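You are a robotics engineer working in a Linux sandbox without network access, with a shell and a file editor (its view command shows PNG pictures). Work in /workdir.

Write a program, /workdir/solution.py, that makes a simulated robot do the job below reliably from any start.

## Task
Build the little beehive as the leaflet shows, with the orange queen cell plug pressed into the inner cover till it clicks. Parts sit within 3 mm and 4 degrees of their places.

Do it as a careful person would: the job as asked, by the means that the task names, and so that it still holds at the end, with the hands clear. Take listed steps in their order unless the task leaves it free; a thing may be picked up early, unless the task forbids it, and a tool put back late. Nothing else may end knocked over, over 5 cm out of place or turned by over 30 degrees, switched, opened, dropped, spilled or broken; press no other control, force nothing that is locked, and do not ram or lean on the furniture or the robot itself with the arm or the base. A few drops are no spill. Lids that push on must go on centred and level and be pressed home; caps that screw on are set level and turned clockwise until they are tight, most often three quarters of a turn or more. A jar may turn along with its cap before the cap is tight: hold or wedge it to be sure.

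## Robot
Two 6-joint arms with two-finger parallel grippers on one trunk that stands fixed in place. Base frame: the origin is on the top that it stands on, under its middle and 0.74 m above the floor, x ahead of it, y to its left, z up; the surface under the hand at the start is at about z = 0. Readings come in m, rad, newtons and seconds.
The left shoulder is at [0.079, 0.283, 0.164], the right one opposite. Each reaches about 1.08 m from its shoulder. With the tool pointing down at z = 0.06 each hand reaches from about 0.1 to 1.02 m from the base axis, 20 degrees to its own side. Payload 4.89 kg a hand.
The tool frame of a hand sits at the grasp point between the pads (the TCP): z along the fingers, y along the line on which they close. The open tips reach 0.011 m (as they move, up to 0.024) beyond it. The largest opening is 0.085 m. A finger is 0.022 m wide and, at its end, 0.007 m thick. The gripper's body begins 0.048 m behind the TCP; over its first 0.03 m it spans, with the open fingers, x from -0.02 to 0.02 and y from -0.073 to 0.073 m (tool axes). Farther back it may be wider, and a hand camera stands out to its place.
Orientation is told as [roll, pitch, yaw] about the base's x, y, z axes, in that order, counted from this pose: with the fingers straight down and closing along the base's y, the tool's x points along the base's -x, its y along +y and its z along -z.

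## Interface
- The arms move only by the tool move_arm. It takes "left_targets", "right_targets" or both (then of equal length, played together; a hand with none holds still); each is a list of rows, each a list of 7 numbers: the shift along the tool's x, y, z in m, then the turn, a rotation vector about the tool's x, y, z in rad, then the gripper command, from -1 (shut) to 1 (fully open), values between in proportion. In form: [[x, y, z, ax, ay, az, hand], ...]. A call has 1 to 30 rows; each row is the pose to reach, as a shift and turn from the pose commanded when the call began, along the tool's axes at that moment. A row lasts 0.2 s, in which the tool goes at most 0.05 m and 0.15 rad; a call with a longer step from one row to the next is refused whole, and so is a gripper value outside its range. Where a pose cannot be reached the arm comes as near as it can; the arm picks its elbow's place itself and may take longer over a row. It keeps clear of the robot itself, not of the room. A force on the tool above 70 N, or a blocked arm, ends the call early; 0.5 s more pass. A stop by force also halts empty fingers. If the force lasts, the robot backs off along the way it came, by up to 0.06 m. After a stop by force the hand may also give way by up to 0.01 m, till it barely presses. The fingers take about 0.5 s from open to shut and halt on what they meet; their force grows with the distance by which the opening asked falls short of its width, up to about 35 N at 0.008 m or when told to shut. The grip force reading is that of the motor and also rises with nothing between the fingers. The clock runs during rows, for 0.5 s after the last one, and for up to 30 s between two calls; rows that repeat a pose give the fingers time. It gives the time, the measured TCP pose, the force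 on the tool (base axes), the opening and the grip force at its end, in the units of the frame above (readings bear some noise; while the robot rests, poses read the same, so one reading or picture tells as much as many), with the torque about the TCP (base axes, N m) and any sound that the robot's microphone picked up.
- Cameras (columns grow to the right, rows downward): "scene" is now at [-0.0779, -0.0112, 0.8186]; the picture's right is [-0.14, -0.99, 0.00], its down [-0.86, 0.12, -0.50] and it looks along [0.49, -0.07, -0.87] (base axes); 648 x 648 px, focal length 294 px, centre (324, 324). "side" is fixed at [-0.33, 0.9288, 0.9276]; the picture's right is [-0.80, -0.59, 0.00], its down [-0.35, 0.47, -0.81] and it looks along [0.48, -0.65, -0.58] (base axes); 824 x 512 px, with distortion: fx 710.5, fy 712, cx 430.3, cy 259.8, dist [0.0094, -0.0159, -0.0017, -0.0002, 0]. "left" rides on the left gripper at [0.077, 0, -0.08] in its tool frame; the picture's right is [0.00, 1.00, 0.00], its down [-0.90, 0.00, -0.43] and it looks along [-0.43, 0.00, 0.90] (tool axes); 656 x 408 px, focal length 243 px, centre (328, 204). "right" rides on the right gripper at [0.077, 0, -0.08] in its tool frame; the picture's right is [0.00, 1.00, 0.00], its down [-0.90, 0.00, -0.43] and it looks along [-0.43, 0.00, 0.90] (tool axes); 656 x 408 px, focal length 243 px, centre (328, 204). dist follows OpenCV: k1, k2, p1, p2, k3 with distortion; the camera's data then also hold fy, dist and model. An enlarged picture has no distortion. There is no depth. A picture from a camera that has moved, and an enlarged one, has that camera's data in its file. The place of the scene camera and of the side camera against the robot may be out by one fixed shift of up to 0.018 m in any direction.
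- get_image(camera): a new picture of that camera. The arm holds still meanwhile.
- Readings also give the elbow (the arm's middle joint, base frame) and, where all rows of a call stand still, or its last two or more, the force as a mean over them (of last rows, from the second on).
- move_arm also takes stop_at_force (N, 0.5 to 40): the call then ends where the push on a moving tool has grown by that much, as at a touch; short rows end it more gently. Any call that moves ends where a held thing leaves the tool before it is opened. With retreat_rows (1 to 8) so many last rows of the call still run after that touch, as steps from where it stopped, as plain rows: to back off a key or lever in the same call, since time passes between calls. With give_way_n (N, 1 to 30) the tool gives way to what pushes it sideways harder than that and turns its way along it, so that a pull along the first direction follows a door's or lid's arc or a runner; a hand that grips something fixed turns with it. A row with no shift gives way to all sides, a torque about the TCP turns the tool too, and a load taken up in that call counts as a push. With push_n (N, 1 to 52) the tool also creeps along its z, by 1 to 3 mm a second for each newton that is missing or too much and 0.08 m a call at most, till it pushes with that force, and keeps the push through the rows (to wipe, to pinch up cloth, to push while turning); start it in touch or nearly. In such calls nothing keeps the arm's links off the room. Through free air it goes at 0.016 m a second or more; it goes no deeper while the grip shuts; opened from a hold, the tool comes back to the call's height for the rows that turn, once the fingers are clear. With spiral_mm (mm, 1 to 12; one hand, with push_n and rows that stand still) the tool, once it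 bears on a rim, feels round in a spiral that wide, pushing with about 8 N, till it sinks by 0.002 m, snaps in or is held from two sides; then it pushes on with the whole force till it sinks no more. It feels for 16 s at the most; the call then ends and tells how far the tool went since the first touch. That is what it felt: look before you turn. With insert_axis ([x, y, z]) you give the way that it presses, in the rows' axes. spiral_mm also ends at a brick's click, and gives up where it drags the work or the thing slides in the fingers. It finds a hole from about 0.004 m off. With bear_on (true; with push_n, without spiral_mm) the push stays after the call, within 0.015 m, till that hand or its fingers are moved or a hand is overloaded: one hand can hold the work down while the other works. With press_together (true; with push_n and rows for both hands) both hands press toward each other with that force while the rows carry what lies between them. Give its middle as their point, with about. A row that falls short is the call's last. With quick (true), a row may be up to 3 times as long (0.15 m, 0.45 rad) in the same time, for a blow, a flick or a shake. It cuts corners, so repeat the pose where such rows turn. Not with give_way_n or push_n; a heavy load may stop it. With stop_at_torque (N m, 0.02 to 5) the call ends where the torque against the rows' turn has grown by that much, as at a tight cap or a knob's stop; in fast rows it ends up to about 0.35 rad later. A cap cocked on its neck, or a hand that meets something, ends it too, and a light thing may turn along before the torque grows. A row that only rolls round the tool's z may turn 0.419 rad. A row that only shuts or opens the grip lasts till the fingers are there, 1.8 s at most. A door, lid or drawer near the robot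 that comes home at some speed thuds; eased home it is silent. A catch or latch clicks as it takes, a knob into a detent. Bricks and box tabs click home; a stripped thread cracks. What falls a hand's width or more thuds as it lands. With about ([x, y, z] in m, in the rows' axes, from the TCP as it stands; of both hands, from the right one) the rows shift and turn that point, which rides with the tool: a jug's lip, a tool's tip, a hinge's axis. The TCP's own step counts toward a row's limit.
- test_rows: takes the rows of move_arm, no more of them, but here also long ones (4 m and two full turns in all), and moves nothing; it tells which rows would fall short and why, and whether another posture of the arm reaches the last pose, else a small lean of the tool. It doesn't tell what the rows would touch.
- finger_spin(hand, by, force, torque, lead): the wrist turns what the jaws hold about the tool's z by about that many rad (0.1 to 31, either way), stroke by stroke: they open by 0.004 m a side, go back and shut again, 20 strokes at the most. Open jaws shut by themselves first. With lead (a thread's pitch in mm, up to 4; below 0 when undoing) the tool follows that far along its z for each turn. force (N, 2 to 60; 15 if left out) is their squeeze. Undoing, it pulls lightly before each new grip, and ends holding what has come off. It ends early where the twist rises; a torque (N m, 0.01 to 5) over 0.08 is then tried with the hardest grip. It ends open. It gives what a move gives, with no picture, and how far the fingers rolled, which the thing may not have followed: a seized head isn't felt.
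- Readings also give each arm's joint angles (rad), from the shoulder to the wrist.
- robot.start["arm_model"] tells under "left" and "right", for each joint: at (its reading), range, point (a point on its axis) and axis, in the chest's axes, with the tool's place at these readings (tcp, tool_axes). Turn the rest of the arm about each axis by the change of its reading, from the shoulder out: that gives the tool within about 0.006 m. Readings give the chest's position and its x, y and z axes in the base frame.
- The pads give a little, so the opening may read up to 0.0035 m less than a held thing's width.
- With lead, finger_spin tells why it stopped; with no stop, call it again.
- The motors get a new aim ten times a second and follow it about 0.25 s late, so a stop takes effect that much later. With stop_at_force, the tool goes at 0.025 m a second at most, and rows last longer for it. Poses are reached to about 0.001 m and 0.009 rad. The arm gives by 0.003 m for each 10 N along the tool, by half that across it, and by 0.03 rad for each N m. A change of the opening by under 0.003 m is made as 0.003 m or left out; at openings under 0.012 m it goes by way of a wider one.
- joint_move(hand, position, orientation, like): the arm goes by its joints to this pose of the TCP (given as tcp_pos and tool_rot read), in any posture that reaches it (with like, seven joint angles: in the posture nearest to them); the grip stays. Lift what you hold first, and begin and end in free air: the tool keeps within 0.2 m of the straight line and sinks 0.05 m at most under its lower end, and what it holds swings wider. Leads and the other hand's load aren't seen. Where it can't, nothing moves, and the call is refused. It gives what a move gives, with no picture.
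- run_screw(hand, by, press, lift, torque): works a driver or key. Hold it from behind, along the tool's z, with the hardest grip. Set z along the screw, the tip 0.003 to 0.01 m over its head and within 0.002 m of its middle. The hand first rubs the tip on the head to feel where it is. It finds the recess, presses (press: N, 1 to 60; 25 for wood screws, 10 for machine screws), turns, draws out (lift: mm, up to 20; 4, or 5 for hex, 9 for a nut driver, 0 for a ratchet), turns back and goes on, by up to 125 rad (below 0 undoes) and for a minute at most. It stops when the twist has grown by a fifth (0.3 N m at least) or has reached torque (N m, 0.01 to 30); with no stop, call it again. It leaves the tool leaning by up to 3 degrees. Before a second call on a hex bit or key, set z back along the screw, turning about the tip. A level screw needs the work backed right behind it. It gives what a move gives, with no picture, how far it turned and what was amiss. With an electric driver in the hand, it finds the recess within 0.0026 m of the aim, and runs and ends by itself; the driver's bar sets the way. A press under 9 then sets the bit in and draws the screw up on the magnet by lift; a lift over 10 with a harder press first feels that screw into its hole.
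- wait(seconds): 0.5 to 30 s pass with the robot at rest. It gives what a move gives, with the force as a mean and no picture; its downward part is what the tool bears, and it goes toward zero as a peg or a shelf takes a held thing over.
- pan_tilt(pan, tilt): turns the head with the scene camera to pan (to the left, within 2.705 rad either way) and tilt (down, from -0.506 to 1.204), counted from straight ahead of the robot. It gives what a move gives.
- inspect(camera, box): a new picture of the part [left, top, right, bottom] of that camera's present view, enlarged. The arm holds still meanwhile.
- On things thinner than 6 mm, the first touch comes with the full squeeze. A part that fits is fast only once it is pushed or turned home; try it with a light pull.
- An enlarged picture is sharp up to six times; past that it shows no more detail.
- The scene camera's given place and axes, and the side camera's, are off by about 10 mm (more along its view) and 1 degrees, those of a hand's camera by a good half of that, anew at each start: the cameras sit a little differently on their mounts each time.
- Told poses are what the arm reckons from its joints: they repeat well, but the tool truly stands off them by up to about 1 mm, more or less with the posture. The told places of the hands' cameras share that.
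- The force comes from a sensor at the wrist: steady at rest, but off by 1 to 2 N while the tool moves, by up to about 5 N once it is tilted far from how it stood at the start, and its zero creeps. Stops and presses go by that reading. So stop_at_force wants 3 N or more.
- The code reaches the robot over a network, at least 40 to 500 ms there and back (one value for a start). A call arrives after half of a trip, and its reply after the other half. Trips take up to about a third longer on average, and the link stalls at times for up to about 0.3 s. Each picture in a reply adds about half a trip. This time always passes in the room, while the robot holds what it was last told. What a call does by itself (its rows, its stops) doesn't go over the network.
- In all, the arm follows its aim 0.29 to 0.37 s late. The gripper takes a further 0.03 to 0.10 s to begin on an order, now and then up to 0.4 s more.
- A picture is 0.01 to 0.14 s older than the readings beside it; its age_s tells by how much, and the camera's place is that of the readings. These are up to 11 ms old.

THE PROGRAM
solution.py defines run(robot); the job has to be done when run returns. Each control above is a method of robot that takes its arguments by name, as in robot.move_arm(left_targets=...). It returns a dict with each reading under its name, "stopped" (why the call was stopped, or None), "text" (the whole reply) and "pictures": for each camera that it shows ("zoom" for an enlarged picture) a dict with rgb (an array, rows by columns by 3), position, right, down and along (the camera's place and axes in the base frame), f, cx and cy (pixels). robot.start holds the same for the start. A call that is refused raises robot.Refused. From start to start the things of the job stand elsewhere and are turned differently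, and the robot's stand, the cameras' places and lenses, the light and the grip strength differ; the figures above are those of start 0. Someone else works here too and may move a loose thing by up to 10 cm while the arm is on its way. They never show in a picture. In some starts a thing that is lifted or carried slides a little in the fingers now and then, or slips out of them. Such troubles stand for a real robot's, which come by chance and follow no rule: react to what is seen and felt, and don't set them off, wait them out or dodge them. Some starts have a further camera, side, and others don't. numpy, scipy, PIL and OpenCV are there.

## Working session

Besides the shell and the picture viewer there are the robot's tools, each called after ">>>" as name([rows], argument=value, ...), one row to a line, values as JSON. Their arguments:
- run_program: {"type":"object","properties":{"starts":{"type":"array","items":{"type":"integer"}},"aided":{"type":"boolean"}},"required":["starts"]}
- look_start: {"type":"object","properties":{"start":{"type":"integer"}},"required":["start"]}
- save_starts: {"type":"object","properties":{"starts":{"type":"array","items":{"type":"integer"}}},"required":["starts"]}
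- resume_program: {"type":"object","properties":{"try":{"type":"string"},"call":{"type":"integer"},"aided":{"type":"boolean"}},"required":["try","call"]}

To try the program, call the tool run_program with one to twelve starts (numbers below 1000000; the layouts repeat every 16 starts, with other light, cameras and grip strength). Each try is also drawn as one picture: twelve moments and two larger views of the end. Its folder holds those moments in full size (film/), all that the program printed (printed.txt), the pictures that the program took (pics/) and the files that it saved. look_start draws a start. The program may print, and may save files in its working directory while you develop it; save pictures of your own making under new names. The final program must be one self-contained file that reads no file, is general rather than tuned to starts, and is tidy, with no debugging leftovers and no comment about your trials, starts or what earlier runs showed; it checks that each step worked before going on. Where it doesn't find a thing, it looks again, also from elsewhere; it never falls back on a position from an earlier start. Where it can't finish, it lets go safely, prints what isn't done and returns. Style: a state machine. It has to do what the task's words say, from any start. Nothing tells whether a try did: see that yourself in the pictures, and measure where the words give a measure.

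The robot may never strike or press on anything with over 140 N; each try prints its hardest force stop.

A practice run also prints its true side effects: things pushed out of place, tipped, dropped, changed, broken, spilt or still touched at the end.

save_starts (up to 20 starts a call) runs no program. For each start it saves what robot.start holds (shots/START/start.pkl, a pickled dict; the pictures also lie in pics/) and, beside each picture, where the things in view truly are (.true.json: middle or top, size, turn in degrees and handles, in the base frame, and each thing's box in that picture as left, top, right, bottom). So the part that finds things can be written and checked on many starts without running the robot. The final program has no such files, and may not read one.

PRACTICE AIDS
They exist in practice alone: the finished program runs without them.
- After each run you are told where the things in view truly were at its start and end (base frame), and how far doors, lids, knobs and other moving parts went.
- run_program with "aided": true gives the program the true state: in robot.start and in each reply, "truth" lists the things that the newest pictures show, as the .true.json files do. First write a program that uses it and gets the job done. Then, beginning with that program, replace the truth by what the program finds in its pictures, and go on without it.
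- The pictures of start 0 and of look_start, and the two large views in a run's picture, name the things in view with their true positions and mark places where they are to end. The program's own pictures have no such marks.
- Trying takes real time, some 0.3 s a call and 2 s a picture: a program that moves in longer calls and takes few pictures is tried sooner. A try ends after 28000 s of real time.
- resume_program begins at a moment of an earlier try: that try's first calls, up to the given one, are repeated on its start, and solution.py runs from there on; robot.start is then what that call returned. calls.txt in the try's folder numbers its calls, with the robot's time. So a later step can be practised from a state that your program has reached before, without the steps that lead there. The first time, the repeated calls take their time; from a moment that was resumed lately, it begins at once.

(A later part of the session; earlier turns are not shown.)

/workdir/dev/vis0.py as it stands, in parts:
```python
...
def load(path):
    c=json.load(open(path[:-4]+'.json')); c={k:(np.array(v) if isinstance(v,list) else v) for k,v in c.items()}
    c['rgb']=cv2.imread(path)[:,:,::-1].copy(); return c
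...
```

```bash
cd /workdir; cat src/40_views.py; cat src/45_search.py
```

```text
# ---------------------------------------------------------------- pictures, and fitting shapes to their edges

# Colours as measured against the table's: weight, then middle and spread of brightness, warmth and greenness.
SWATCHES = (
    (TABLE, 3.0, (0.05, -0.01, 0.0), (0.2, 0.07, 0.03)),
    (TABLE, 2.0, (-0.4, 0.1, 0.01), (0.3, 0.09, 0.04)),
    (PINE, 1.0, (0.6, -0.08, 0.12), (0.14, 0.08, 0.035)),
    (PINE, 1.0, (0.35, 0.04, 0.12), (0.16, 0.07, 0.035)),
    (PINE, 0.3, (0.55, -0.24, 0.27), (0.14, 0.11, 0.09)),
    (PINE, 0.7, (-0.15, 0.18, 0.14), (0.25, 0.1, 0.05)),
    (WHITE, 1.0, (0.5, -0.37, 0.0), (0.22, 0.08, 0.035)),
    (WHITE, 0.7, (0.1, -0.24, 0.03), (0.25, 0.09, 0.04)),
    (YELLOW, 1.0, (-0.3, 0.8, 0.7), (0.35, 0.22, 0.2)),
    (YELLOW, 1.0, (0.2, 0.42, 0.5), (0.38, 0.16, 0.14)),
    (BLUE, 1.0, (-0.25, -1.05, -0.03), (0.4, 0.2, 0.08)),
    (GREEN, 1.0, (-0.1, -0.42, 0.75), (0.5, 0.15, 0.22)),
    (RED, 1.0, (-0.1, 0.38, -0.6), (0.45, 0.13, 0.13)),
    (ORANGE, 0.7, (-0.05, 0.8, 0.03), (0.4, 0.22, 0.16)),
    (DARK, 0.6, (-0.8, 0.1, -0.1), (0.5, 0.18, 0.1)),
    (OTHER_COLOUR, 1.0, (-0.5, -0.2, 0.0), (1.0, 0.6, 0.5)),
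)
COLOUR_AXES = np.array([[1 / 3, 1 / 3, 1 / 3], [1, 0, -1], [-1, 2, -1]], np.float32)


class Camera:
    """What is learnt about a camera during the job: how it sits on its mount, and its colour cast."""

    def __init__(self, name):
        self.name = name
        self.fix = np.eye(4)
        self.doubt = np.repeat((0.012, 0.02) if name == 'scene' else (0.006, 0.01), 3)
        self.table_colour = None


class View:
    """One picture, with the balls of the robot's body that may be in its way."""

    def __init__(self, camera, picture, body):
        self.camera, self.rgb = camera, picture['rgb']
        self.focal, self.centre = picture['f'], np.array([picture['cx'], picture['cy']]) - 0.5
        axes = Rotation.from_matrix(np.c_[picture['right'], picture['down'], picture['along']]).as_matrix()
        self.told = pose(picture['position'], axes)
        self.size = np.array(self.rgb.shape[1::-1])
        self.body = body[np.linalg.norm(body[:, :3] - self.told[:3, 3], axis=1) > body[:, 3] + 0.015]
        self.tones = cv2.GaussianBlur(np.log(self.rgb.astype(np.float32) + 25), (0, 0), 0.8)

    @property
    def where(self):
        return self.told @ self.camera.fix

    def project(self, points):
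        """The pixels of points, and the points in the camera's frame."""
        local = apply(inverse(self.where), points)
        return local[..., :2] / np.maximum(local[..., 2:], 1e-3) * self.focal + self.centre, local

    def rays(self, pixels):
        local = np.c_[(pixels - self.centre) / self.focal, np.ones(len(pixels))]
        return unit(local @ self.where[:3, :3].T)

    def colours(self):
        """At half size: for each colour, how much a pixel speaks for it (up to 1) or against it."""
        small = cv2.resize(cv2.GaussianBlur(self.rgb, (0, 0), 0.7), None, fx=0.5, fy=0.5, interpolation=cv2.INTER_AREA)
        shades = np.log(small.astype(np.float32) + 8) @ COLOUR_AXES.T
        if self.camera.table_colour is None:
            self.camera.table_colour = self._table_colour(shades)
        shades -= self.camera.table_colour
        chances = np.zeros((OTHER_COLOUR + 1,) + shades.shape[:2], np.float32)
        for colour, weight, middle, spread in SWATCHES:
            squares = (((shades - np.float32(middle)) / np.float32(spread)) ** 2).sum(axis=2)
            chances[colour] += np.float32(weight / np.prod(spread)) * (1 + squares / 12) ** -7.5
        chances /= chances.sum(axis=0)
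        verdicts = 1.2 * chances - 0.2 - 0.6 * chances[TABLE]
        verdicts[OTHER_COLOUR] = 0
        return verdicts.astype(np.float16)

    def _table_colour(self, shades):
        spots = np.array(list(itertools.product(np.arange(0.05, 0.75, 0.015), np.arange(-0.6, 0.6, 0.015), [0])))
        pixels = (self.project(spots[self.shows(spots)])[0] / 2).astype(int)
        samples = shades[pixels[:, 1], pixels[:, 0]]
        misses = np.abs((samples - np.median(samples, axis=0)) * (0.2, 1, 2)).sum(axis=1)
        return np.median(samples[misses < np.percentile(misses, 60)], axis=0)

    def clear_of_body(self):
        """At half size: 1 where the robot is not in the picture, else 0."""
        columns, rows = np.meshgrid(*(np.arange(3.5, length, 8) for length in self.size))
        clear = ~meets_balls(self.where[:3, 3], self.rays(np.c_[columns.ravel(), rows.ravel()]), np.inf, self.body)
        return cv2.resize(clear.reshape(rows.shape).astype(np.float32), self.colours.shape[:0:-1])

    def shows(self, points):
        """Which points lie in the picture and not behind the robot."""
        pixels, local = self.project(points)
        seen = (local[:, 2] > 0.02) & ((pixels > 3) & (pixels < self.size - 4)).all(axis=1)
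        eye = self.where[:3, 3]
        seen[seen] = ~meets_balls(eye, unit(points[seen] - eye), np.linalg.norm(local[seen], axis=1), self.body)
        return seen

    def in_sight(self, shape, where, points, others):
        """Which of a shape's points lie in the picture with nothing before them."""
        eye, placed = self.where[:3, 3], apply(where, points)
        seen = self.shows(placed)
        seen[seen] = ~shape.hides(apply(inverse(where), eye), points[seen], -0.1 * MM)
        for other in others:
            back = inverse(other.where)
            seen[seen] = ~other.shape.hides(apply(back, eye), apply(back, placed[seen]), 0.3 * MM)
        return seen


class Edges:
    """The edges of a placed shape that a view should show, and the picture's own edges beside them."""

    def __init__(self, view, shape, where, others, reach, most=600):
        facing = np.einsum('ijk,ik->ij', shape.edge_normals,
                           apply(inverse(where), view.where[:3, 3]) - shape.edge_points) > 0
        chosen = np.flatnonzero(np.where(shape.edge_sharp, facing.any(axis=1), facing[:, 0] != facing[:, 1]))
        share = max(1, len(chosen) / most)
        chosen = chosen[:most][view.in_sight(shape, where, shape.edge_points[chosen[:most]], others)]
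        self.view, self.points, self.lengths = view, shape.edge_points[chosen], share * shape.edge_lengths[chosen]
        self.outline = facing[chosen, 0] != facing[chosen, 1]
        self.pixels, local = view.project(apply(where, self.points))
        ahead = unit(view.project(apply(where, self.points + 1e-4 * shape.edge_tangents[chosen]))[0] - self.pixels)
        self.across = ahead[:, ::-1] * (-1, 1)
        self.pixel_size = (np.median(local[:, 2]) if len(chosen) else 1.0) / view.focal
        self.reach = int(np.clip(reach / self.pixel_size, 3, 60))
        self.offsets, self.strengths = self._peaks(ahead)

    def _peaks(self, ahead):
        steps = np.arange(-self.reach - 2, self.reach + 3)
        profile = np.zeros((len(ahead), len(steps), 3), np.float32)
        for aside in (-2, 0, 2) if len(ahead) else ():
            spots = (self.pixels + aside * ahead)[:, None] + self.across[:, None] * steps[:, None]
            profile += cv2.remap(self.view.tones, spots.astype(np.float32), None, cv2.INTER_LINEAR,
                                 borderMode=cv2.BORDER_REPLICATE) / 3
        slope = np.linalg.norm(profile[:, 2:] - profile[:, :-2], axis=2)
        before, here, after = slope[:, :-2], slope[:, 1:-1], slope[:, 2:]
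        offsets = steps[2:-2] + 0.5 * (before - after) / np.minimum(before - 2 * here + after, -1e-6)
        return offsets, np.where((here > before) & (here >= after), np.clip((here - 0.03) / 0.12, 0, 1), 0)

    def pull(self, where, width):
        """For each point: how far its best edge lies (px), how much that counts, and its place for the camera."""
        pixels, local = self.view.project(apply(where, self.points))
        misses = self.offsets - np.einsum('ij,ij->i', pixels - self.pixels, self.across)[:, None]
        weights = self.strengths / (1 + (misses / width) ** 2) ** 2
        best = np.arange(len(pixels)), weights.argmax(axis=1)
        return misses[best], weights[best], local


def adjust(sightings, reaches, others=(), cameras=()):
    """Moves things, and the given cameras, till the things' edges lie on those in the views.

    A sighting is (thing, views, pivot, spread): the thing may stray from its present pose by
    about the six spreads along and about the axes of the pivot, a pose in the thing's frame.
    """
    things = [thing for thing, _, _, _ in sightings]
    priors = [thing.where for thing in things]
    count = 6 * (len(things) + len(cameras))
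    stiffness = 1 / np.concatenate([spread for *_, spread in sightings] + [camera.doubt for camera in cameras]) ** 2
    for reach in reaches:
        found = [(k, Edges(view, thing.shape, thing.where, [t for t in (*things, *others) if t is not thing], reach))
                 for k, (thing, views, _, _) in enumerate(sightings) for view in views]
        for narrowing in (0.7, 0.55, 0.4, 0.3):
            strayed = [twist(inverse(prior @ pivot) @ thing.where @ pivot)
                       for prior, (thing, _, pivot, _) in zip(priors, sightings)]
            strayed = np.concatenate(strayed + [twist(camera.fix) for camera in cameras])
            normal, right = np.diag(stiffness), -stiffness * strayed
            for k, edges in found:
                thing, _, pivot, _ = sightings[k]
                misses, weights, local = edges.pull(thing.where, max(0.8, narrowing * edges.reach))
                slopes = np.c_[edges.across, -np.einsum('ij,ij->i', edges.across, local[:, :2] / local[:, 2:])]
                slopes *= edges.view.focal / local[:, 2:]
                pushes = slopes @ edges.view.where[:3, :3].T @ (thing.where @ pivot)[:3, :3]
                rows = np.zeros((len(local), count))
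                rows[:, 6 * k:6 * k + 6] = np.c_[pushes, np.cross(apply(inverse(pivot), edges.points), pushes)]
                if edges.view.camera in cameras:
                    column = 6 * (len(things) + cameras.index(edges.view.camera))
                    rows[:, column:column + 6] = -np.c_[slopes, np.cross(local, slopes)]
                weights = weights / (1 + (1.5 * MM / edges.pixel_size) ** 2) / max(1, len(local) / 200)
                normal += rows.T @ (rows * weights[:, None])
                right += rows.T @ (weights * misses)
            steps = np.linalg.solve(normal, right).reshape(-1, 6)
            for (thing, _, pivot, _), step in zip(sightings, steps):
                thing.where = thing.where @ pivot @ from_twist(step) @ inverse(pivot)
            for camera, step in zip(cameras, steps[len(things):]):
                camera.fix = camera.fix @ from_twist(step)


# ---------------------------------------------------------------- searching pictures for things

EDGE_WORTH = 0.01
LEVEL = np.array([1, 1, 1e-3, 1e-3, 1e-3, 1])


class Clues:
    """What a view says about a shape, less what other things account for; scores many poses at once."""

    def __init__(self, view, shape, others):
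        self.view, self.shape = view, shape
        self.palette, self.face_layers = np.unique(shape.face_colours, return_inverse=True)
        self.verdicts = view.colours[self.palette].astype(np.float32)
        clear = view.clear_of_body()
        self.free = clear.copy()
        for other in others:
            for piece in other.shape.pieces:
                pixels, local = view.project(apply(other.where, piece.corners))
                if local[:, 2].min() > 0.02:
                    outline = cv2.convexHull(np.int32(pixels / 2 + 0.25))
                    cv2.fillConvexPoly(self.free, outline, 0)
                    for colour, layer in zip(self.palette, self.verdicts):
                        if colour == piece.colour or other.kind == 'leaflet':
                            cv2.fillConvexPoly(layer, outline, -0.1)
        self.verdicts *= clear
        self.maps = None

    def marks(self, colour):
        """The pixels that show a colour, and about how much surface they stand for."""
        layer = cv2.blur(self.verdicts[list(self.palette).index(colour)], (2, 2))
        rays = self.view.rays(2.0 * np.argwhere(layer > 0.4)[:, ::-1] + 0.5)
        eye = self.view.where[:3, 3]
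        spots = eye + rays * (eye[2] - 0.05) / np.maximum(-rays[:, 2:], 1e-3)
        on_table = (np.abs(spots[:, :2] - (0.4, 0)) < (0.44, 0.85)).all(axis=1)
        return rays[on_table], (((spots[on_table] - eye) @ self.view.where[:3, 2] * 2 / self.view.focal) ** 2)

    def coarsen(self, grain, distance):
        """Prepares maps whose pixels cover the grain at that distance, with a border that says nothing."""
        size = np.round(self.view.size * min(0.7, distance / (self.view.focal * grain))).astype(int)
        tones = cv2.resize(self.view.tones, size, interpolation=cv2.INTER_AREA)
        dx, dy = cv2.Sobel(tones, -1, 1, 0, scale=1 / 8), cv2.Sobel(tones, -1, 0, 1, scale=1 / 8)
        straight, slant = (dx * dx - dy * dy).sum(axis=2), 2 * (dx * dy).sum(axis=2)
        free = 0.4 + 0.6 * cv2.resize(self.free, size, interpolation=cv2.INTER_AREA)
        strength = free / (np.hypot(straight, slant) + 0.08 ** 2)
        layers = [cv2.resize(layer, size, interpolation=cv2.INTER_AREA) for layer in self.verdicts]
        layers += [straight * strength, slant * strength]
        self.maps = np.pad([cv2.GaussianBlur(layer, (0, 0), 0.8) for layer in layers], ((0, 0), (1, 1), (1, 1)))

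    def _cells(self, local):
        rows, columns = self.maps.shape[1:]
        scale = (np.array([columns, rows]) - 2) / self.view.size
        nearness = 1 / np.maximum(local[:, 2], 0.01)
        u, v = (np.clip(local[:, k] * nearness * float(self.view.focal * scale[k])
                        + float((self.view.centre[k] + 0.5) * scale[k] + 1), 0, limit - 1).astype(np.int32)
                for k, limit in enumerate((columns, rows)))
        return v * columns + u

    def scores(self, poses, faces=300, edges=200):
        shape, maps = self.shape, self.maps.reshape(len(self.maps), -1)
        local = np.float32(inverse(self.view.where) @ poses)
        axes, origins = local[:, :3, :3], local[:, :3, 3:]
        eyes = -(axes * origins).sum(axis=1)

        def facing(points, normals):
            return eyes @ np.float32(normals.T) - np.float32((points * normals).sum(axis=1))

        points = shape.face_points[:faces]
        verdicts = maps[self.face_layers[:faces], self._cells(axes @ np.float32(points.T) + origins)]
        total = (np.maximum(facing(points, shape.face_normals[:faces]), 0) * verdicts).mean(axis=1)
        total *= shape.face_area * len(shape.face_points) / np.linalg.norm(eyes - shape.middle, axis=1)

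        points, normals = shape.edge_points[:edges], shape.edge_normals[:edges]
        first, second = facing(points, normals[:, 0]) > 0, facing(points, normals[:, 1]) > 0
        shown = (first != second) | (first & shape.edge_sharp[:edges])
        places, tangents = axes @ np.float32(points.T) + origins, axes @ np.float32(shape.edge_tangents[:edges].T)
        x = places[:, 1] * tangents[:, 2] - places[:, 2] * tangents[:, 1]
        y = places[:, 2] * tangents[:, 0] - places[:, 0] * tangents[:, 2]
        cells = self._cells(places)
        match = (maps[-2, cells] * (x * x - y * y) + maps[-1, cells] * 2 * x * y) / (x * x + y * y + 1e-12)
        worth = min(EDGE_WORTH, shape.radius / 6) * len(shape.edge_points) / len(points)
        return total + worth * (shown * match) @ shape.edge_lengths[:edges]


def stances(kind, count, random, fallen):
    """Random poses over the origin in which a thing may stand, or lie if it has fallen."""
    shape = SHAPES[kind]
    yaws = turns(2, random.uniform(0, 2 * math.pi, count))
    if not fallen and kind != 'plug':
        return shift(z=MARKS[kind][1] * MM) @ yaws
    if kind == 'plug':
        sides = np.array([turn(x=-76 * DEG)] * 5 + [turn(x=math.pi)])
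    else:
        sides = from_twist(np.c_[np.zeros((24, 3)), Rotation.create_group('O').as_rotvec()])
    leans = random.normal(size=(count, 2)) * random.choice((0.0, 0.15, 0.5), (count, 1)) * fallen
    poses = yaws @ from_twist(np.c_[np.zeros((count, 3)), leans, np.zeros(count)]) @ random.choice(sides, count)
    poses[:, 2, 3] = -(poses[:, 2, :3] @ shape.corners.T).min(axis=1)
    poses[:, 2, 3] += fallen * random.choice((0, 0, 0.01, 0.025, 0.05, 0.14), count)
    return poses


def guesses(kind, clues, count, random, fallen):
    """Poses that put some point of the thing's telling colour on a pixel of that colour."""
    shape, colour = SHAPES[kind], MARKS[kind][0]
    found = []
    for clue in clues:
        rays, areas = clue.marks(colour)
        if len(rays):
            rays, eye = random.choice(rays, count, p=areas / areas.sum()), clue.view.where[:3, 3]
            poses = stances(kind, count, random, fallen)
            points = random.choice(shape.face_points[shape.face_colours == colour], count)
            points = np.einsum('ijk,ik->ij', poses[:, :3, :3], points) + poses[:, :3, 3]
            poses[:, :3, 3] += eye + rays * (points[:, 2:] - eye[2]) / rays[:, 2:] - points
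            found.append(poses)
    return np.concatenate(found) if found else np.zeros((0, 4, 4))


def climb(clues, poses, pivot, spread, random, climbers=40, keep=3):
    """Lets the best of some poses climb to better scores; gives the best few that differ."""
    shape, count = clues[0].shape, 16
    best = None
    for grain, strides in ((1, (1, 0.7, 0.5)), (0.5, (0.4, 0.3, 0.2)), (0.25, (0.15, 0.1, 0.06))):
        for clue in clues:
            places = poses[:, :3, :3] @ shape.middle + poses[:, :3, 3]
            distance = np.median(np.linalg.norm(places - clue.view.where[:3, 3], axis=1))
            clue.coarsen(grain * min(0.005, shape.radius / 8), distance)
        if best is None:
            best = np.concatenate([sum(clue.scores(part, 100, 60) for clue in clues)
                                   for part in np.array_split(poses, 1 + len(poses) // 2000)])
        poses = poses[np.argsort(-best)[:climbers]]
        for stride in strides:
            steps = random.normal(size=(len(poses) * count, 6)) * spread * stride * (random.random((len(poses) * count, 6)) < 0.6)
            steps[::count] = 0
            tries = np.repeat(poses, count, axis=0) @ pivot @ from_twist(steps) @ inverse(pivot)
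            sunk = np.maximum(0, -0.003 - tries[:, 2, 3] - (tries[:, 2, :3] @ shape.corners.T).min(axis=1))
            scores = (sum(clue.scores(tries) for clue in clues) - sunk * shape.radius * len(clues)).reshape(-1, count)
            poses, best = tries.reshape(-1, count, 4, 4)[np.arange(len(poses)), scores.argmax(axis=1)], scores.max(axis=1)
        climbers, count = math.ceil(climbers / 2), count + 8
    chosen = []
    for candidate in poses[np.argsort(-best)]:
        if all(mismatch(shape, candidate, other) > 0.005 for other in chosen):
            chosen.append(candidate)
    return chosen[:keep]


def mismatch(shape, first, second):
    """How far the corners of a shape's bounding box in one pose lie from the nearest ones in another."""
    gaps = apply(first, shape.box.corners)[:, None] - apply(second, shape.box.corners)
    return np.linalg.norm(gaps, axis=2).min(axis=1).max()


class Agreement:
    """How well views bear out a thing's pose: shares of its edges and of its colours, and how much of it they show."""

    def __init__(self, thing, views, others):
        shape, sums = thing.shape, np.zeros(4)
        for view in views:
            edges = Edges(view, shape, thing.where, others, 0.003)
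            matched = edges.pull(thing.where, max(2, 0.002 / edges.pixel_size))[1]
            eye = apply(inverse(thing.where), view.where[:3, 3])
            facing = np.einsum('ij,ij->i', shape.face_normals, unit(eye - shape.face_points))[:2000]
            chosen = np.flatnonzero((facing > 0) & (shape.face_colours[:2000] != OTHER_COLOUR))
            chosen = chosen[view.in_sight(shape, thing.where, shape.face_points[chosen], others)]
            cells = (view.project(apply(thing.where, shape.face_points[chosen]))[0] / 2 + 0.25).astype(int)
            areas = facing[chosen] * shape.face_area * len(shape.face_points) / len(facing)
            lengths = edges.lengths * np.where(edges.outline, 1, 0.5)
            sums += (lengths @ matched, lengths.sum(),
                     areas @ view.colours[shape.face_colours[chosen], cells[:, 1], cells[:, 0]], areas.sum())
        self.edges, self.colours = sums[0] / max(sums[1], 1e-9), sums[2] / max(sums[3], 1e-9)
        self.shown = sums[1] / (5 * shape.radius)
        self.score = sums[2] + 2 * min(EDGE_WORTH, shape.radius / 6) * (sums[0] - 0.3 * sums[1])


def best_fit(kind, poses, views, others, pivot, spread):
    """Fits each of some poses to the views' edges; gives the thing that agrees best, and its agreement."""
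    fits = []
    for where in poses:
        thing = Thing(kind, where)
        adjust([(thing, views, pivot, spread)], (0.005, 0.003, 0.002), others)
        fits.append((thing, Agreement(thing, views, others)))
    if kind in ('floor', 'cover'):
        thing = Thing(kind, max(fits, key=lambda fit: fit[1].score)[0].where @ turn(z=math.pi))
        fits.append((thing, Agreement(thing, views, others)))
    return max(fits, key=lambda fit: fit[1].score)


def freedom(kind, reach):
    """The pivot and the spreads with which a loose thing may stray by about the reach."""
    shape = SHAPES[kind]
    spread = np.repeat((reach, min(0.5, reach / shape.radius)), 3)
    return shift(*shape.middle), spread * (LEVEL if kind in ALWAYS_LEVEL else (1, 1, 0.6, 0.7, 0.7, 1))


def find(kind, views, others, random, fallen=False):
    """Searches all of the table for a thing of some kind that is not among the others."""
    clues = [Clues(view, SHAPES[kind], others) for view in views]
    clues = sorted(clues, key=lambda clue: -clue.marks(MARKS[kind][0])[1].sum())[:5]
    poses = guesses(kind, clues, (12000 if fallen else 4000) // len(clues), random, fallen)
    if not len(poses):
        return None, None
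    pivot, spread = freedom(kind, min(0.02, SHAPES[kind].radius / 4))
    poses = climb(clues, poses, pivot, spread, random, climbers=100 if fallen else 40)
    return best_fit(kind, poses, [clue.view for clue in clues], others, pivot, spread)


def refind(thing, views, others, pivot, spread, random):
    """Searches round a thing's last pose, within about twice the spreads."""
    steps = random.normal(size=(1200, 6)) * spread * random.random((1200, 1)) * 1.5
    poses = thing.where @ pivot @ from_twist(steps) @ inverse(pivot)
    poses = climb([Clues(view, thing.shape, others) for view in views], poses, pivot, spread / 2, random, 12, 2)
    return best_fit(thing.kind, [thing.where] + poses, views, others, pivot, spread)


def seen_alone(thing, view, random):
    """The pose that a thing seems to have in one view of a camera that may sit a little askew."""
    along = unit(thing.shape.middle - apply(inverse(thing.where), view.where[:3, 3]))
    pivot = pose(thing.shape.middle, Rotation.align_vectors([along], [UP])[0].as_matrix())
    return refind(thing, [view], [], pivot, np.array([0.012, 0.012, 0.015, 0.02, 0.02, 0.03]), random)


def calibrate(camera, views, hive, spread, random):
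    """Finds how a camera sits on its mount from its views of the hive, which may stray by the spread."""
    sightings = [(view, *seen_alone(hive, view, random)) for view in views]
    sightings = [(view, apply(inverse(view.where) @ seen.where, hive.shape.box.corners))
                 for view, seen, agreement in sightings if agreement.edges > 0.4]

    def misses(unknowns):
        corners = apply(hive.where @ from_twist(unknowns[6:]), hive.shape.box.corners)
        gaps = [apply(view.told @ from_twist(unknowns[:6]), local) - corners for view, local in sightings]
        return np.r_[np.ravel(gaps) / 0.002, unknowns / np.r_[camera.doubt, spread] / 2]

    best = least_squares(misses, np.r_[twist(camera.fix), np.zeros(6)], loss='cauchy', x_scale=0.01).x
    views = [view for (view, _), gaps in zip(sightings, misses(best)[:-12].reshape(-1, 24)) if np.abs(gaps).mean() < 1]
    camera.fix, hive.where = from_twist(best[:6]), hive.where @ from_twist(best[6:])
    adjust([(hive, views, np.eye(4), spread)], (0.003, 0.002, 0.002), cameras=[camera])
    return len(views)
```

```bash
cd /workdir; cat src/50_room.py; cat dev/lib.py; cat dev/rec.py; cat dev/kit.py; cat dev/logshow.py; cat tmp/cal.py
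```

```text
# ---------------------------------------------------------------- free space, and routes through it

LINK_PADDING = (0.0, 0.027, 0.014, 0.012, 0.01, 0.0)
BACK_WALL, RAIL_TOP, OVER_ALL_PARTS = 0.82, 0.45, 0.17


def solid_balls(hand, joints, opening):
    """The balls of each link, grown to what the link really pushes aside."""
    return [balls + (0, 0, 0, padding) for balls, padding in zip(body_balls(hand, joints, opening), LINK_PADDING)]


def whole_arm(hand, joints, opening):
    return np.concatenate(solid_balls(hand, joints, opening), axis=1).reshape(-1, 4)


def surface_balls(shape, where):
    """Balls without a radius that stand for the surface of a shape."""
    corners = np.vstack([piece.corners[::1 + len(piece.corners) // 16] for piece in shape.pieces])
    points = np.vstack([corners, shape.edge_points[:80], shape.face_points[:50]])
    return np.c_[apply(where, points), np.zeros(len(points))]


class Room:
    """The things on the table and the walls round it."""

    def __init__(self):
        self.things = []
        self.side_walls = (-0.5, 0.5)
        self.least_pan = dict.fromkeys(SIDES, JOINT_LOW[0])

    def all_but(self, *left_out):
        return [thing for thing in self.things if thing not in left_out]

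    def gap(self, balls, skip=(), table=True):
        """For each member of a batch of balls: the least gap to the table and the things on it."""
        flat = balls.reshape(-1, 4)
        gaps = flat[:, 2] - flat[:, 3] if table else np.ones(len(flat))
        for thing in self.all_but(*skip):
            near = np.flatnonzero(np.linalg.norm(flat[:, :3] - thing.middle, axis=1) - flat[:, 3] < thing.shape.radius + 0.05)
            gaps[near] = np.minimum(gaps[near], thing.shape.gaps(apply(inverse(thing.where), flat[near, :3]), flat[near, 3]))
        return gaps.reshape(balls.shape[:-1]).min(axis=-1)

    def _wall_gap(self, balls):
        x, y, z, radius = np.moveaxis(balls, -1, 0)
        sideways = np.minimum(y - self.side_walls[0], self.side_walls[1] - y)
        return (np.minimum(BACK_WALL - x, np.where(x > 0.25, np.maximum(sideways, np.minimum(z - RAIL_TOP, 0.65 - x)), 1)) - radius).min(axis=-1)

    def slack(self, hand, joints, opening, margin, load=None, skip=(), other=None):
        """The room to spare, for a batch of joints: at the upper arm, and anywhere else.

        The hand and its load (balls in the tool's frame) want the margin; `other` is the other arm's balls.
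        """
        joints = np.atleast_2d(joints)
        base, upper, fore, wrist, flange, gripper = solid_balls(hand, joints, opening)
        carried = balls_at(links(hand, joints)[-1], np.zeros((0, 4)) if load is None else load)
        front, middle = np.concatenate([gripper, carried], axis=1), np.concatenate([fore, wrist, flange], axis=1)
        moving = np.concatenate([upper, middle, front], axis=1)
        if other is None:
            other = rod(*[(BASE_X, -SIDES[hand] * BASE_Y, z) for z in (0, SHOULDER_Z)], 0.09)
        padded = np.concatenate([gripper, carried + (0, 0, 0, 0.015)], axis=1)
        gaps = [self.gap(front, skip) - margin, self.gap(middle) - 0.008, self._wall_gap(moving[:, upper.shape[1]:]),
                gap_between(np.concatenate([flange, padded], axis=1), np.concatenate([base, upper], axis=1)) - 0.004,
                gap_between(padded[:, (padded[0, :, 3] != 0.042)], fore) - 0.004,
                gap_between(moving, MAST) - 0.008, gap_between(moving, other) - min(0.02, max(margin, 0.004))]
        return np.c_[np.minimum(self.gap(upper) - 0.002, 0.1 * (joints[:, 0] - self.least_pan[hand])), np.min(gaps, axis=0)]

    def route(self, hand, start, goal, opening, random, load=None, skip=(), other=None):
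        """Joint vectors that lead to the goal, over the tops of the parts if possible; None if none is found."""
        def spare(joints):
            return self.slack(hand, joints, opening, 0.02 if load is None else 0.03, load, skip, other)

        ends = np.array([start, goal])
        lacking = np.maximum(0, 0.001 - spare(ends))

        def free(joints):
            travel = np.abs(joints[:, None] - ends) @ JOINT_LEVER
            allowed = np.c_[np.full(len(joints), lacking[:, 0].max()), np.maximum(0, lacking[:, 1] - 0.1 * travel).max(axis=1)]
            return (spare(joints) + allowed >= 0).all(axis=1)

        def passable(first, second):
            count = 2 + int(np.abs(second - first) @ JOINT_LEVER / 0.02)
            way = np.linspace(first, second, count + 1)[1:-1]
            return all(free(way[k::3]).all() for k in range(min(3, len(way))))

        tools = links(hand, ends)[-1]
        front = np.vstack([hand_balls(round(opening / MM))] + ([] if load is None else [load]))
        rises = np.maximum(0, OVER_ALL_PARTS - (balls_at(tools, front) @ (0, 0, 1, -1)).min(axis=1))
        raised = joints_for(hand, [shift(z=rise + extra) @ tool for extra in (0, 0.06, 0.15) for tool, rise in zip(tools, rises)])
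        nodes = np.vstack([ends, raised[np.isfinite(raised).all(axis=1)]])
        closed = set()
        for count, scatter in ((0, 0), (60, 0.3), (120, 0.7)):
            blends = random.random((count, 1))
            extra = start + blends * (goal - start) + random.normal(size=(count, 6)) * scatter * (1, 1, 1, 1, 0.6, 1)
            extra = np.clip(extra, JOINT_LOW, JOINT_HIGH)
            nodes = np.vstack([nodes, extra[free(extra)]]) if count else nodes
            costs = np.linalg.norm((nodes[:, None] - nodes) * JOINT_LEVER, axis=2) + 0.05
            places = links(hand, nodes)[-1][:, :3, 3]
            for end, rise in enumerate(rises):
                sideways = np.linalg.norm(places[:, :2] - places[end, :2], axis=1)
                costs[end] = costs[:, end] = costs[end] + min(rise / 0.03, 1) * np.minimum(10 * sideways, 0.6)
            verdicts = dict.fromkeys(closed, False)
            for _ in range(70):
                for first, second in closed:
                    costs[first, second] = costs[second, first] = np.inf
                before = dijkstra(costs, indices=1, return_predecessors=True)[1]
                if before[0] < 0:
                    break
                path = [0]
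                while path[-1] != 1:
                    path.append(before[path[-1]])
                for leg in itertools.pairwise(path):
                    if leg not in verdicts:
                        verdicts[leg] = passable(*nodes[list(leg)])
                    if not verdicts[leg]:
                        closed.add(leg)
                        break
                else:
                    return nodes[path[1:]]
        return None

    def sight(self, eyes, points, skip=(), other=None):
        """For each eye: the share of the points that no thing and no ball of `other` hides."""
        shares = []
        for eye in eyes:
            seen = np.ones(len(points), bool)
            for thing in self.all_but(*skip):
                back = inverse(thing.where)
                seen &= ~thing.shape.hides(apply(back, eye), apply(back, points), -0.5 * MM)
            if other is not None:
                seen &= ~meets_balls(eye, unit(points - eye), np.linalg.norm(points - eye, axis=1), other)
            shares.append(seen.mean())
        return np.array(shares)
# dev: load final modules + helpers to read logs
import pickle,glob,sys,time,os
_upto=globals().get('UPTO','99')
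for _f in sorted(glob.glob('/workdir/src/*.py')):
    if os.path.basename(_f)[:2]<=_upto: exec(compile(open(_f).read(),_f,'exec'))
np.set_printoptions(precision=2,suppress=True,linewidth=200)
if 'Thing' not in globals():
    class Thing:
        def __init__(s,kind,where): s.kind=kind; s.shape=SHAPES.get(kind); s.where=where
def pic(c):
    c=dict(c); c['rgb']=cv2.imdecode(np.frombuffer(c['rgb'],np.uint8),1); return c
def tool_of(r,h): return pose(r[h+'_tcp_pos'],Rotation.from_euler('xyz',r[h+'_tool_rot']).as_matrix())@FINGERS_DOWN
def body_of(r): return np.vstack([b[0] for h in SIDES for b in body_balls(h,np.delete(r[h+'_joint angles'],2),r[h+'_width'])]+[MAST])
def log_views(path,cams):
    L=pickle.load(open(path+'/log.pkl','rb')); last={}; out={}
    for i,(n,kw,r) in enumerate(L):
        if 'left_tcp_pos' in r: last=r
        if n in('get_image','inspect') and 'pictures' in r:
            out[i]=(lambda c=list(r['pictures'].values())[0],cam=kw['camera'],last=last: View(cams[cam],pic(c),body_of(last)),kw['camera'],last,r)
    return L,out
def draw(v,things,sc=1,col=(0,255,0)):
    im=cv2.resize(v.rgb,None,fx=sc,fy=sc,interpolation=cv2.INTER_CUBIC).copy()
    for t in things:
        e=Edges(v,t.shape,t.where,[o for o in things if o is not t],0.002,2000)
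        for u in (e.pixels+0.5)*sc-0.5: cv2.circle(im,(int(round(u[0]*16)),int(round(u[1]*16))),8,col,-1,cv2.LINE_AA,4)
    return im[:,:,::-1]
def mosaic(ims,n,path='/workdir/tmp/a.png',sc=1):
    H=max(i.shape[0] for i in ims);W=max(i.shape[1] for i in ims); m=np.zeros((H*((len(ims)+n-1)//n),W*n,3),np.uint8)
    for k,i in enumerate(ims): m[k//n*H:k//n*H+i.shape[0],k%n*W:k%n*W+i.shape[1]]=i
    cv2.imwrite(path,cv2.resize(m,None,fx=sc,fy=sc,interpolation=cv2.INTER_AREA))
def six(T): return twist(T)*[1e3,1e3,1e3,1/DEG,1/DEG,1/DEG]
def shot_truth(s):
    import json
    T={}
    for f in glob.glob(f'/workdir/shots/{s}/pics/*.true.json'):
        j=json.load(open(f))
        for t in (j['things'] if isinstance(j,dict) else j): T[(t['name'],tuple(t['centre']))]=t
    return list(T.values())
KINDS={'hive floor':'floor','blue side board':'side board','yellow entrance board':'entrance board','white vent board':'vent board','wax frame':'frame','fondant feeder':'feeder','inner cover':'cover','hive roof':'roof','queen cell plug':'plug','beehive leaflet':'leaflet','cell block':'cell block'}
def true_things(T,maxtilt=2):
    out=[]
    for t in T:
        k=KINDS.get(t['name'])
        if k is None: continue
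        if k=='plug': continue
        if t['tilt']>maxtilt: continue
        m=SHAPES[k].middle*[0,1,1] if k!='leaflet' else np.array([0,0,.1325])
        out.append(Thing(k,shift(*t['centre'])@turn(z=t['yaw']*DEG)@shift(*-m)))
    return out
def against_truth(t,T):
    """errors (mm of middle, deg of yaw or tilt) against the nearest true thing of that kind"""
    C=[x for x in T if KINDS.get(x['name'])==t.kind]
    if not C: return None
    m=t.middle if t.kind!='leaflet' else apply(t.where,[0,0,.1325])
    if t.kind=='plug': m=apply(t.where,[0,0,.021])
    x=min(C,key=lambda x:np.linalg.norm(np.array(x['centre'])-m)); e=(m-x['centre'])/MM
    tilt=math.acos(np.clip(t.where[2,2],-1,1))/DEG; per=360 if t.kind in('floor','cover') else 90 if t.kind=='cell block' else 180
    dy=(yaw_of(t.where)/DEG-x['yaw']+per/2)%per-per/2 if x['tilt']<20 else 0
    return np.r_[e,dy,tilt-x['tilt']]
import pickle, time
class Rec:
    """dev only: logs every call and reply"""
    def __init__(s,robot):
        s._r=robot; s.start=robot.start; s.Refused=robot.Refused; s.log=[('start',{},s._slim(robot.start))]
    def _slim(s,r):
        d={k:v for k,v in r.items() if k!='pictures'}
        d['pictures']={n:{k:(v if k!='rgb' else cv2.imencode('.png',v)[1].tobytes()) for k,v in c.items()} for n,c in r.get('pictures',{}).items()}
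        return d
    def __getattr__(s,n):
        f=getattr(s._r,n)
        def g(**kw):
            try: r=f(**kw)
            except s.Refused as e:
                s.log.append((n,kw,{'refused':str(e)})); raise
            s.log.append((n,kw,s._slim(r))); return r
        return g
    def save(s): pickle.dump(s.log,open('log.pkl','wb'))
# dev helper: plain joint-space mover on top of the final kinematics
np.set_printoptions(precision=4,suppress=True,linewidth=200)
def tool(p,yaw=0,pitch=0,roll=0): return shift(*p)@turn(z=yaw)@turn(y=pitch)@turn(x=roll)@FINGERS_DOWN
def aim(eye,target,down):
    z=unit(np.subtract(target,eye)); x=unit(np.cross(down,z)); return pose(eye,np.c_[x,np.cross(z,x),z])@inverse(CAMERA)
class Bot:
    def __init__(s,robot):
        s.r=robot; s.last=dict(robot.start); s.w={'left':.085,'right':.085}; s.C={h:s.T(h) for h in SIDES}; s.truth=robot.start.get('truth',[])
    def T(s,h): return pose(s.last[h+'_tcp_pos'],Rotation.from_euler('xyz',s.last[h+'_tool_rot']).as_matrix())@FINGERS_DOWN
    def q(s,h): return np.delete(s.last[h+'_joint angles'],2)
    def rows(s,h,Ts): return [[float(x) for x in twist(inverse(s.C[h])@T)]+[s.w[h]/0.0425-1] for T in Ts]
    def run(s,h,Ts,**kw):
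        while len(Ts):
            part=Ts[:18]; Ts=Ts[18:]
            r=s.r.move_arm(**{h+'_targets':s.rows(h,part)},**kw); s.last.update(r); s.truth=r.get('truth',s.truth)
            s.C[h]=part[-1]
            if r['stopped'] or 'out of reach' in r['text'] or 'push_n' in kw:
                s.C[h]=s.T(h)
                if 'out of reach' in r['text']: print('SHORT',[l for l in r['text'].split('\n') if 'reach' in l][0][-110:])
                break
        return r
    def line(s,h,T,w=None,step=0.04,**kw):
        if w is not None: s.w[h]=w
        d=twist(inverse(s.C[h])@T); n=max(1,math.ceil(np.linalg.norm(d[:3])/step),math.ceil(np.linalg.norm(d[3:])/0.13))
        return s.run(h,[s.C[h]@from_twist(d*i/n) for i in range(1,n+1)],**kw)
    def joints(s,h,q,w=None):
        if w is not None: s.w[h]=w
        q0=joints_for(h,s.C[h])[0]
        if np.isnan(q0).any(): q0=s.q(h)
        n=1
        while True:
            Ts=links(h,np.linspace(q0,q,n+1))[-1]; a=np.array([apart(x,y) for x,y in zip(Ts,Ts[1:])]).max(0)
            if a[0]<0.042 and a[1]<0.135: break
            n+=1
        return s.run(h,list(Ts[1:]))
    def go(s,h,T,w=None):
        q=joints_for(h,T)[0]
        if np.isnan(q).any(): print('NO IK',h,twist(T)); return None
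        return s.joints(h,q,w)
    def grip(s,h,w): return s.line(h,s.C[h],w)
    def look(s,cam,box=None):
        r=s.r.get_image(camera=cam) if box is None else s.r.inspect(camera=cam,box=[int(x) for x in box])
        s.truth=r.get('truth',[]); return r
    def zoom(s,cam,P,size):
        if cam=='scene': c=s.r.start['pictures']['scene']; V=pose(c['position'],np.c_[c['right'],c['down'],c['along']]); asp=1
        else: c=s.r.start['pictures'][cam]; V=s.T(cam)@CAMERA; asp=656/408
        d=apply(inverse(V),P); u=c['cx']+c['f']*d[0]/d[2]; v=c['cy']+c['f']*d[1]/d[2]; w=c['f']*size/d[2]/2
        if w>c['cy']: return s.look(cam)
        u=np.clip(u,w*asp,2*c['cx']-w*asp); v=np.clip(v,w,2*c['cy']-w)
        return s.look(cam,[u-w*asp,v-w,u+w*asp,v+w])
    def find(s,name,near=None):
        L=[t for t in s.truth if t['name']==name]
        if near is not None: L.sort(key=lambda t:np.linalg.norm(np.array(t['centre'])-near))
        return L[0] if L else None
def run(robot):
    r=Rec(robot)
    try: main(r)
    finally: r.save()
import pickle,sys,numpy as np
L=pickle.load(open(sys.argv[1]+'/log.pkl','rb')); a,b=int(sys.argv[2]),int(sys.argv[3]); name=sys.argv[4] if len(sys.argv)>4 else None
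for i,(n,kw,r) in enumerate(L):
    if not a<=i<=b: continue
    h='left' if 'left_targets' in kw else 'right' if 'right_targets' in kw else kw.get('hand')
    s=f'{i} {n} '
    if h and 'refused' not in r: s+=f"{h} t={r['time_s']} n={len(kw.get(h+'_targets',[]))} {r[h+'_tcp_pos']} rot{r[h+'_tool_rot']} F{r[h+'_contact_force']} w{r[h+'_width']} ff{r[h+'_finger_force']} {(r['stopped'] or '')[:50]} {r.get('heard','')}"
    else: s+=str({k:v for k,v in kw.items() if 'targets' not in k})+r.get('refused','')
    if name: s+=' | '+str([(t['centre'],t['yaw'],t['tilt']) for t in r.get('truth',[]) if name in t['name']])
    print(s)
exec(open('dev/lib.py').read())
cams={n:Camera(n) for n in('left','right','scene')}; rng=np.random.default_rng(0)
L,V=log_views('runs/009_start0',cams)
for n in cams: View(cams[n],pic(L[0][2]['pictures'][n]),body_of(L[0][2])).colours
ims=[]
for h in ('left','right','scene'):
    vs=[]
    for i,(mk,cam,last,r) in V.items():
        if r.get('note')=='cal '+h:
            v=mk()
            if h!='scene': v.told=tool_of(L[i+1][2],h)@CAMERA
            vs.append(v)
    if h!='scene': t=Thing('floor',shift(0.403+.01,0.01-.008)@turn(z=86*DEG)@shift(y=0.015))
    t0=time.time()
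    for v in vs:
        u,a=seen_alone(t,v,rng); print('  ',six(shift(z=-.1)@inverse(t.where)@u.where@shift(z=.1)),np.round([a.edges,a.colours,a.shown],2))
    print(time.time()-t0)
    n=calibrate(cams[h],vs,t,np.array([.03]*5+[.05])*LEVEL if h!='scene' else np.full(6,1e-5),rng)
    print(h,n,six(t.where),six(cams[h].fix),round(time.time()-t0,2))
    E=[]
    for v in vs:
        u=Thing('floor',t.where); adjust([(u,[v],np.eye(4),np.array([.01]*3+[.03]*3))],[.003,.002,.001]); E.append(six(shift(z=-.1)@inverse(t.where)@u.where@shift(z=.1)))
    print('   per-view sd',np.std(E,0),'mean',np.mean(E,0))
    v=vs[0]; im=draw(v,[t]).copy(); cb=cv2.resize(v.clear_of_body,tuple(v.size))>.5; im[cb!=np.roll(cb,1,0)]=(255,0,255); im[cb!=np.roll(cb,1,1)]=(255,0,255); ims.append(im)
pickle.dump({n:c.fix for n,c in cams.items()},open('tmp/fix9.pkl','wb'))
mosaic(ims,3,sc=.9)
```

View /workdir/start0/pics/000_scene.png

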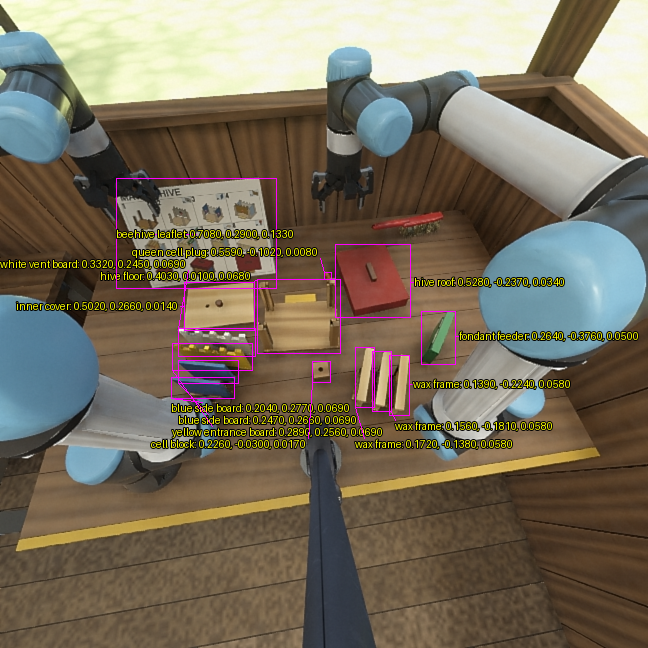

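```bash
cd /workdir; cat dev/aided2.py | head -150; python -c "
import json
for t in json.load(open('shots/0/pics/'+[f for f in __import__('os').listdir('shots/0/pics') if 'scene.true' in f][0])): print(t)
" 2>&1 | head -30; ls shots/0 shots/0/pics; cat tmp/t2.py
```

```text
R0=np.diag([-1.,1.,-1.]); DOWN=pose(rotation=R0)
def tool(p,yaw,pitch=0): return shift(*p)@turn(z=yaw)@turn(y=pitch)@DOWN
KNOWN=('time_s','left','right','chest','head','stopped','text','truth','pictures','arm_model','taken')
class Bot:
    def __init__(s,robot):
        s.r=robot; s.last=dict(robot.start); s.g={'left':1.,'right':1.}; s.truth=[]
    def upd(s,r):
        s.last.update(r)
        ex={k:v for k,v in r.items() if not k.startswith(KNOWN)}
        if ex or (r['stopped'] and 'as much as was asked' not in r['stopped']): print('   >>',r.get('time_s'),r['stopped'],ex)
        return r
    def T(s,h): return pose(s.last[h+'_tcp_pos'],Rotation.from_euler('xyz',s.last[h+'_tool_rot']).as_matrix()@R0)
    def go(s,h,T,w=None,step=0.045,**kw):
        if w is not None: s.g[h]=w/0.0425-1
        d=twist(inverse(s.T(h))@T)
        n=max(1,math.ceil(np.linalg.norm(d[:3])/step),math.ceil(np.linalg.norm(d[3:])/0.14))
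        rows=[[float(x) for x in d*i/n]+[s.g[h]] for i in range(1,n+1)]
        r=s.upd(s.r.move_arm(**{h+'_targets':rows[:30]},**kw))
        if n>30 and not r['stopped']: return s.go(h,T,w,step,**kw)
        return r
    def fine(s,h,T,w=None):
        for k in range(3):
            s.go(h,T,w); e=apart(s.T(h),T); print('   err',k,round(e[0]*1e3,2),round(e[1]*1e3,1))
            if e[0]<0.0004 and e[1]<0.003: break
    def grip(s,h,w):
        s.g[h]=w/0.0425-1
        r=s.upd(s.r.move_arm(**{h+'_targets':[[0,0,0,0,0,0,s.g[h]]]*2})); return r
    def say(s,h,t): print(t,s.last['time_s'],s.last[h+'_tcp_pos'],'F',s.last[h+'_contact_force'],'M',s.last[h+'_ft_torque'],'w',s.last[h+'_width'],s.last[h+'_finger_force'])
    def look(s,cam,box=None):
        r=s.r.get_image(camera=cam) if box is None else s.r.inspect(camera=cam,box=[int(x) for x in box])
        s.truth=r['truth']; return r
    def zoom(s,P,size):
        c=s.r.start['pictures']['scene']; d=np.array(P)-c['position']; z=d@c['along']
        u=c['cx']+c['f']*(d@c['right'])/z; v=c['cy']+c['f']*(d@c['down'])/z; w=c['f']*size/z/2
        return s.look('scene',[u-w,v-w,u+w,v+w])
    def find(s,name,near=None):
        L=[t for t in s.truth if t['name']==name]
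        if near is not None: L.sort(key=lambda t:np.linalg.norm(np.array(t['centre'])-near))
        return L[0] if L else None
def near_yaw(y,ref,per=math.pi): return y+round((ref-y)/per)*per
def pan(h,p):
    sg=1 if h=='left' else -1; d=np.array(p[:2])-[0.06,0.42*sg]
    return math.atan2(d[1],d[0])+sg*math.asin(min(1,0.134/np.linalg.norm(d)))
def main(robot):
    b=Bot(robot)
    park={'left':tool([0.42,0.33,0.40],0),'right':tool([0.42,-0.33,0.40],0)}
    for h in park: b.go(h,park[h])
    S=list(robot.start['truth'])
    for h in park:
        b.look(h); S+=b.truth
    def find(name,near):
        b.truth=b.last['truth']; return b.find(name,near)
    def look(h): b.last['truth']=b.look(h)['truth']
    Hs=[[t for t in S if t['name']=='hive floor'][0]]
    def hive():
        t=find('hive floor',None)
        if t: Hs[0]=t
        t=Hs[0]; return shift(*t['centre'][:2])@turn(z=t['yaw']*DEG)@shift(y=0.015)
    def job(h,name,near,top,depth,w0,w1,local,lyaw,seat,ax,per=math.pi):
        t=sorted([t for t in S if t['name']==name],key=lambda t:0 if near is None else np.linalg.norm(t['centre']-near))[0]
        c=np.array(t['centre']); y=near_yaw(t['yaw']*DEG+ax,pan(h,c),math.pi)
        b.go(h,tool([c[0],c[1],0.31],y),w0)
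        b.go(h,tool([c[0],c[1],top+0.045],y)); look(h)
        for k in range(2):
            t=find(name,c); d=np.array(t['centre'])-c; c=np.array(t['centre']); y=near_yaw(t['yaw']*DEG+ax,y)
            if np.abs(d).max()>0.0015: print('MOVED',name,d,t['tilt']); b.go(h,tool([c[0],c[1],top+0.045],y)); look(h)
        z=top-depth+0.024
        b.go(h,tool([c[0],c[1],z],y),stop_at_force=6); t=find(name,c)
        if np.abs(t['centre']-c).max()>0.0015: print('MOVED LATE',name,t['centre']-c)
        b.grip(h,0); 
        if b.last[h+'_width']<0.003: print('MISSED',name); b.go(h,tool([c[0],c[1],0.31],y),w0); return
        rel=y-t['yaw']*DEG; out=[]
        def chk():
            T=b.T(h); t=find(name,T[:3,3]-[0,0,0.05])
            out.append(np.r_[apply(inverse(T),t['centre'])*1e3,wrap(t['yaw']*DEG+rel-yaw_of(T@DOWN))/DEG,t['tilt']]); return t
        chk(); b.go(h,tool([c[0],c[1],z+0.03],y),step=0.01); chk()
        b.go(h,tool([c[0],c[1],0.32],y)); chk()
        H=hive(); p=apply(H,local); 
        y2=near_yaw(yaw_of(H)+lyaw+rel,pan(h,p),per)
        b.go(h,tool([p[0],p[1],0.32],y2)); t=chk(); look(h); H=hive(); p=apply(H,local)
        print('HELD',name,b.last[h+'_width'],b.last[h+'_finger_force'],[list(map(int,np.round(o-out[0]))) for o in out[1:]])
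        if b.last[h+'_width']<0.003: print('DROPPED',t); b.zoom([0.35,0,0.05],0.8); b.grip(h,0.04); return
        hang=b.T(h)[2,3]-t['foot_top_z'][0]; off=(b.T(h)[:3,3]-t['centre']); y2-=wrap(t['yaw']*DEG+rel-y2); p=p+off
        b.go(h,tool([p[0],p[1],max(0.144,seat+0.008)+hang],y2)); chk()
        b.go(h,tool([p[0],p[1],seat+hang-0.004],y2),step=0.01,stop_at_force=5); chk()
        print('   seat err %.1f'%((b.T(h)[2,3]-seat-hang)*1e3),[list(map(int,np.round(o-out[0]))) for o in out[-2:]])
        b.grip(h,w1); T=b.T(h); T[2,3]=0.31; b.go(h,T)
    job('left','white vent board',None,0.13,0.036,0.028,0.03,[0,0.067,0],0,0.014,0)
    job('left','blue side board',np.array([0.5,0.2,0]),0.13,0.036,0.028,0.03,[0.097,0,0],math.pi/2,0.014,0)
    job('left','blue side board',np.array([0.0,0.2,0]),0.13,0.036,0.028,0.03,[-0.097,0,0],math.pi/2,0.014,0)
    job('left','yellow entrance board',None,0.13,0.036,0.028,0.03,[0,-0.067,0],0,0.014,0)
    b.go('left',park['left'])
    fr=sorted({tuple(t['centre']) for t in S if t['name']=='wax frame'},key=lambda c:-c[1])
    for c,x in zip(fr,(-0.06,-0.02,0.02)):
        job('right','wax frame',np.array(c),0.108,0.03,0.04,0.031,[x,0,0],0,0.026,math.pi/2)
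    job('right','fondant feeder',None,0.1,0.02,0.045,0.031,[0.06,0,0],0,0.026,math.pi/2)
    b.go('right',park['right'])
    job('left','inner cover',None,0.028,0.019,0.045,0.04,[0,0,0],0,0.136,math.pi/2)
    b.go('left',park['left'])
    job('right','hive roof',None,0.068,0.018,0.045,0.04,[0,0,0],0,0.148,0)
    b.go('right',park['right'])
def run(robot):
    r=Rec(robot)
    try: main(r)
    finally: r.save()
time_s
things
shots/0:
pics
start.pkl

shots/0/pics:
000_left.json
000_left.png
000_left.true.json
000_right.json
000_right.png
000_right.true.json
000_scene.json
000_scene.png
000_scene.true.json
000_side.json
000_side.png
000_side.true.json
exec(open('dev/lib.py').read())
F=pickle.load(open('tmp/shotfits.pkl','rb')); rng=np.random.default_rng(0); ims=[]
for s in map(int,sys.argv[1:]):
    d=pickle.load(open(f'shots/{s}/start.pkl','rb')); T=shot_truth(s); vs=[]
    for n in('scene','left','right'):
        c=Camera(n); c.fix=F[s,n][0]; vs.append(View(c,d['pictures'][n],body_of(d)))
    things=[]
    for k in('leaflet','floor','roof','feeder','side board','side board','entrance board','vent board','cover','frame','frame','frame','plug','cell block'):
        t0=time.time(); t,a=find(k,vs,things,rng)
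        if t is None: print(k,'none'); continue
        things.append(t); print(s,f'{k:15s}',np.round([a.edges,a.colours,a.shown,a.score*1e3],2),against_truth(t,T),round(time.time()-t0,1))
    ims.append(draw(vs[0],things,2)[300:1000,150:1150])
mosaic(ims,2,sc=.8)
```

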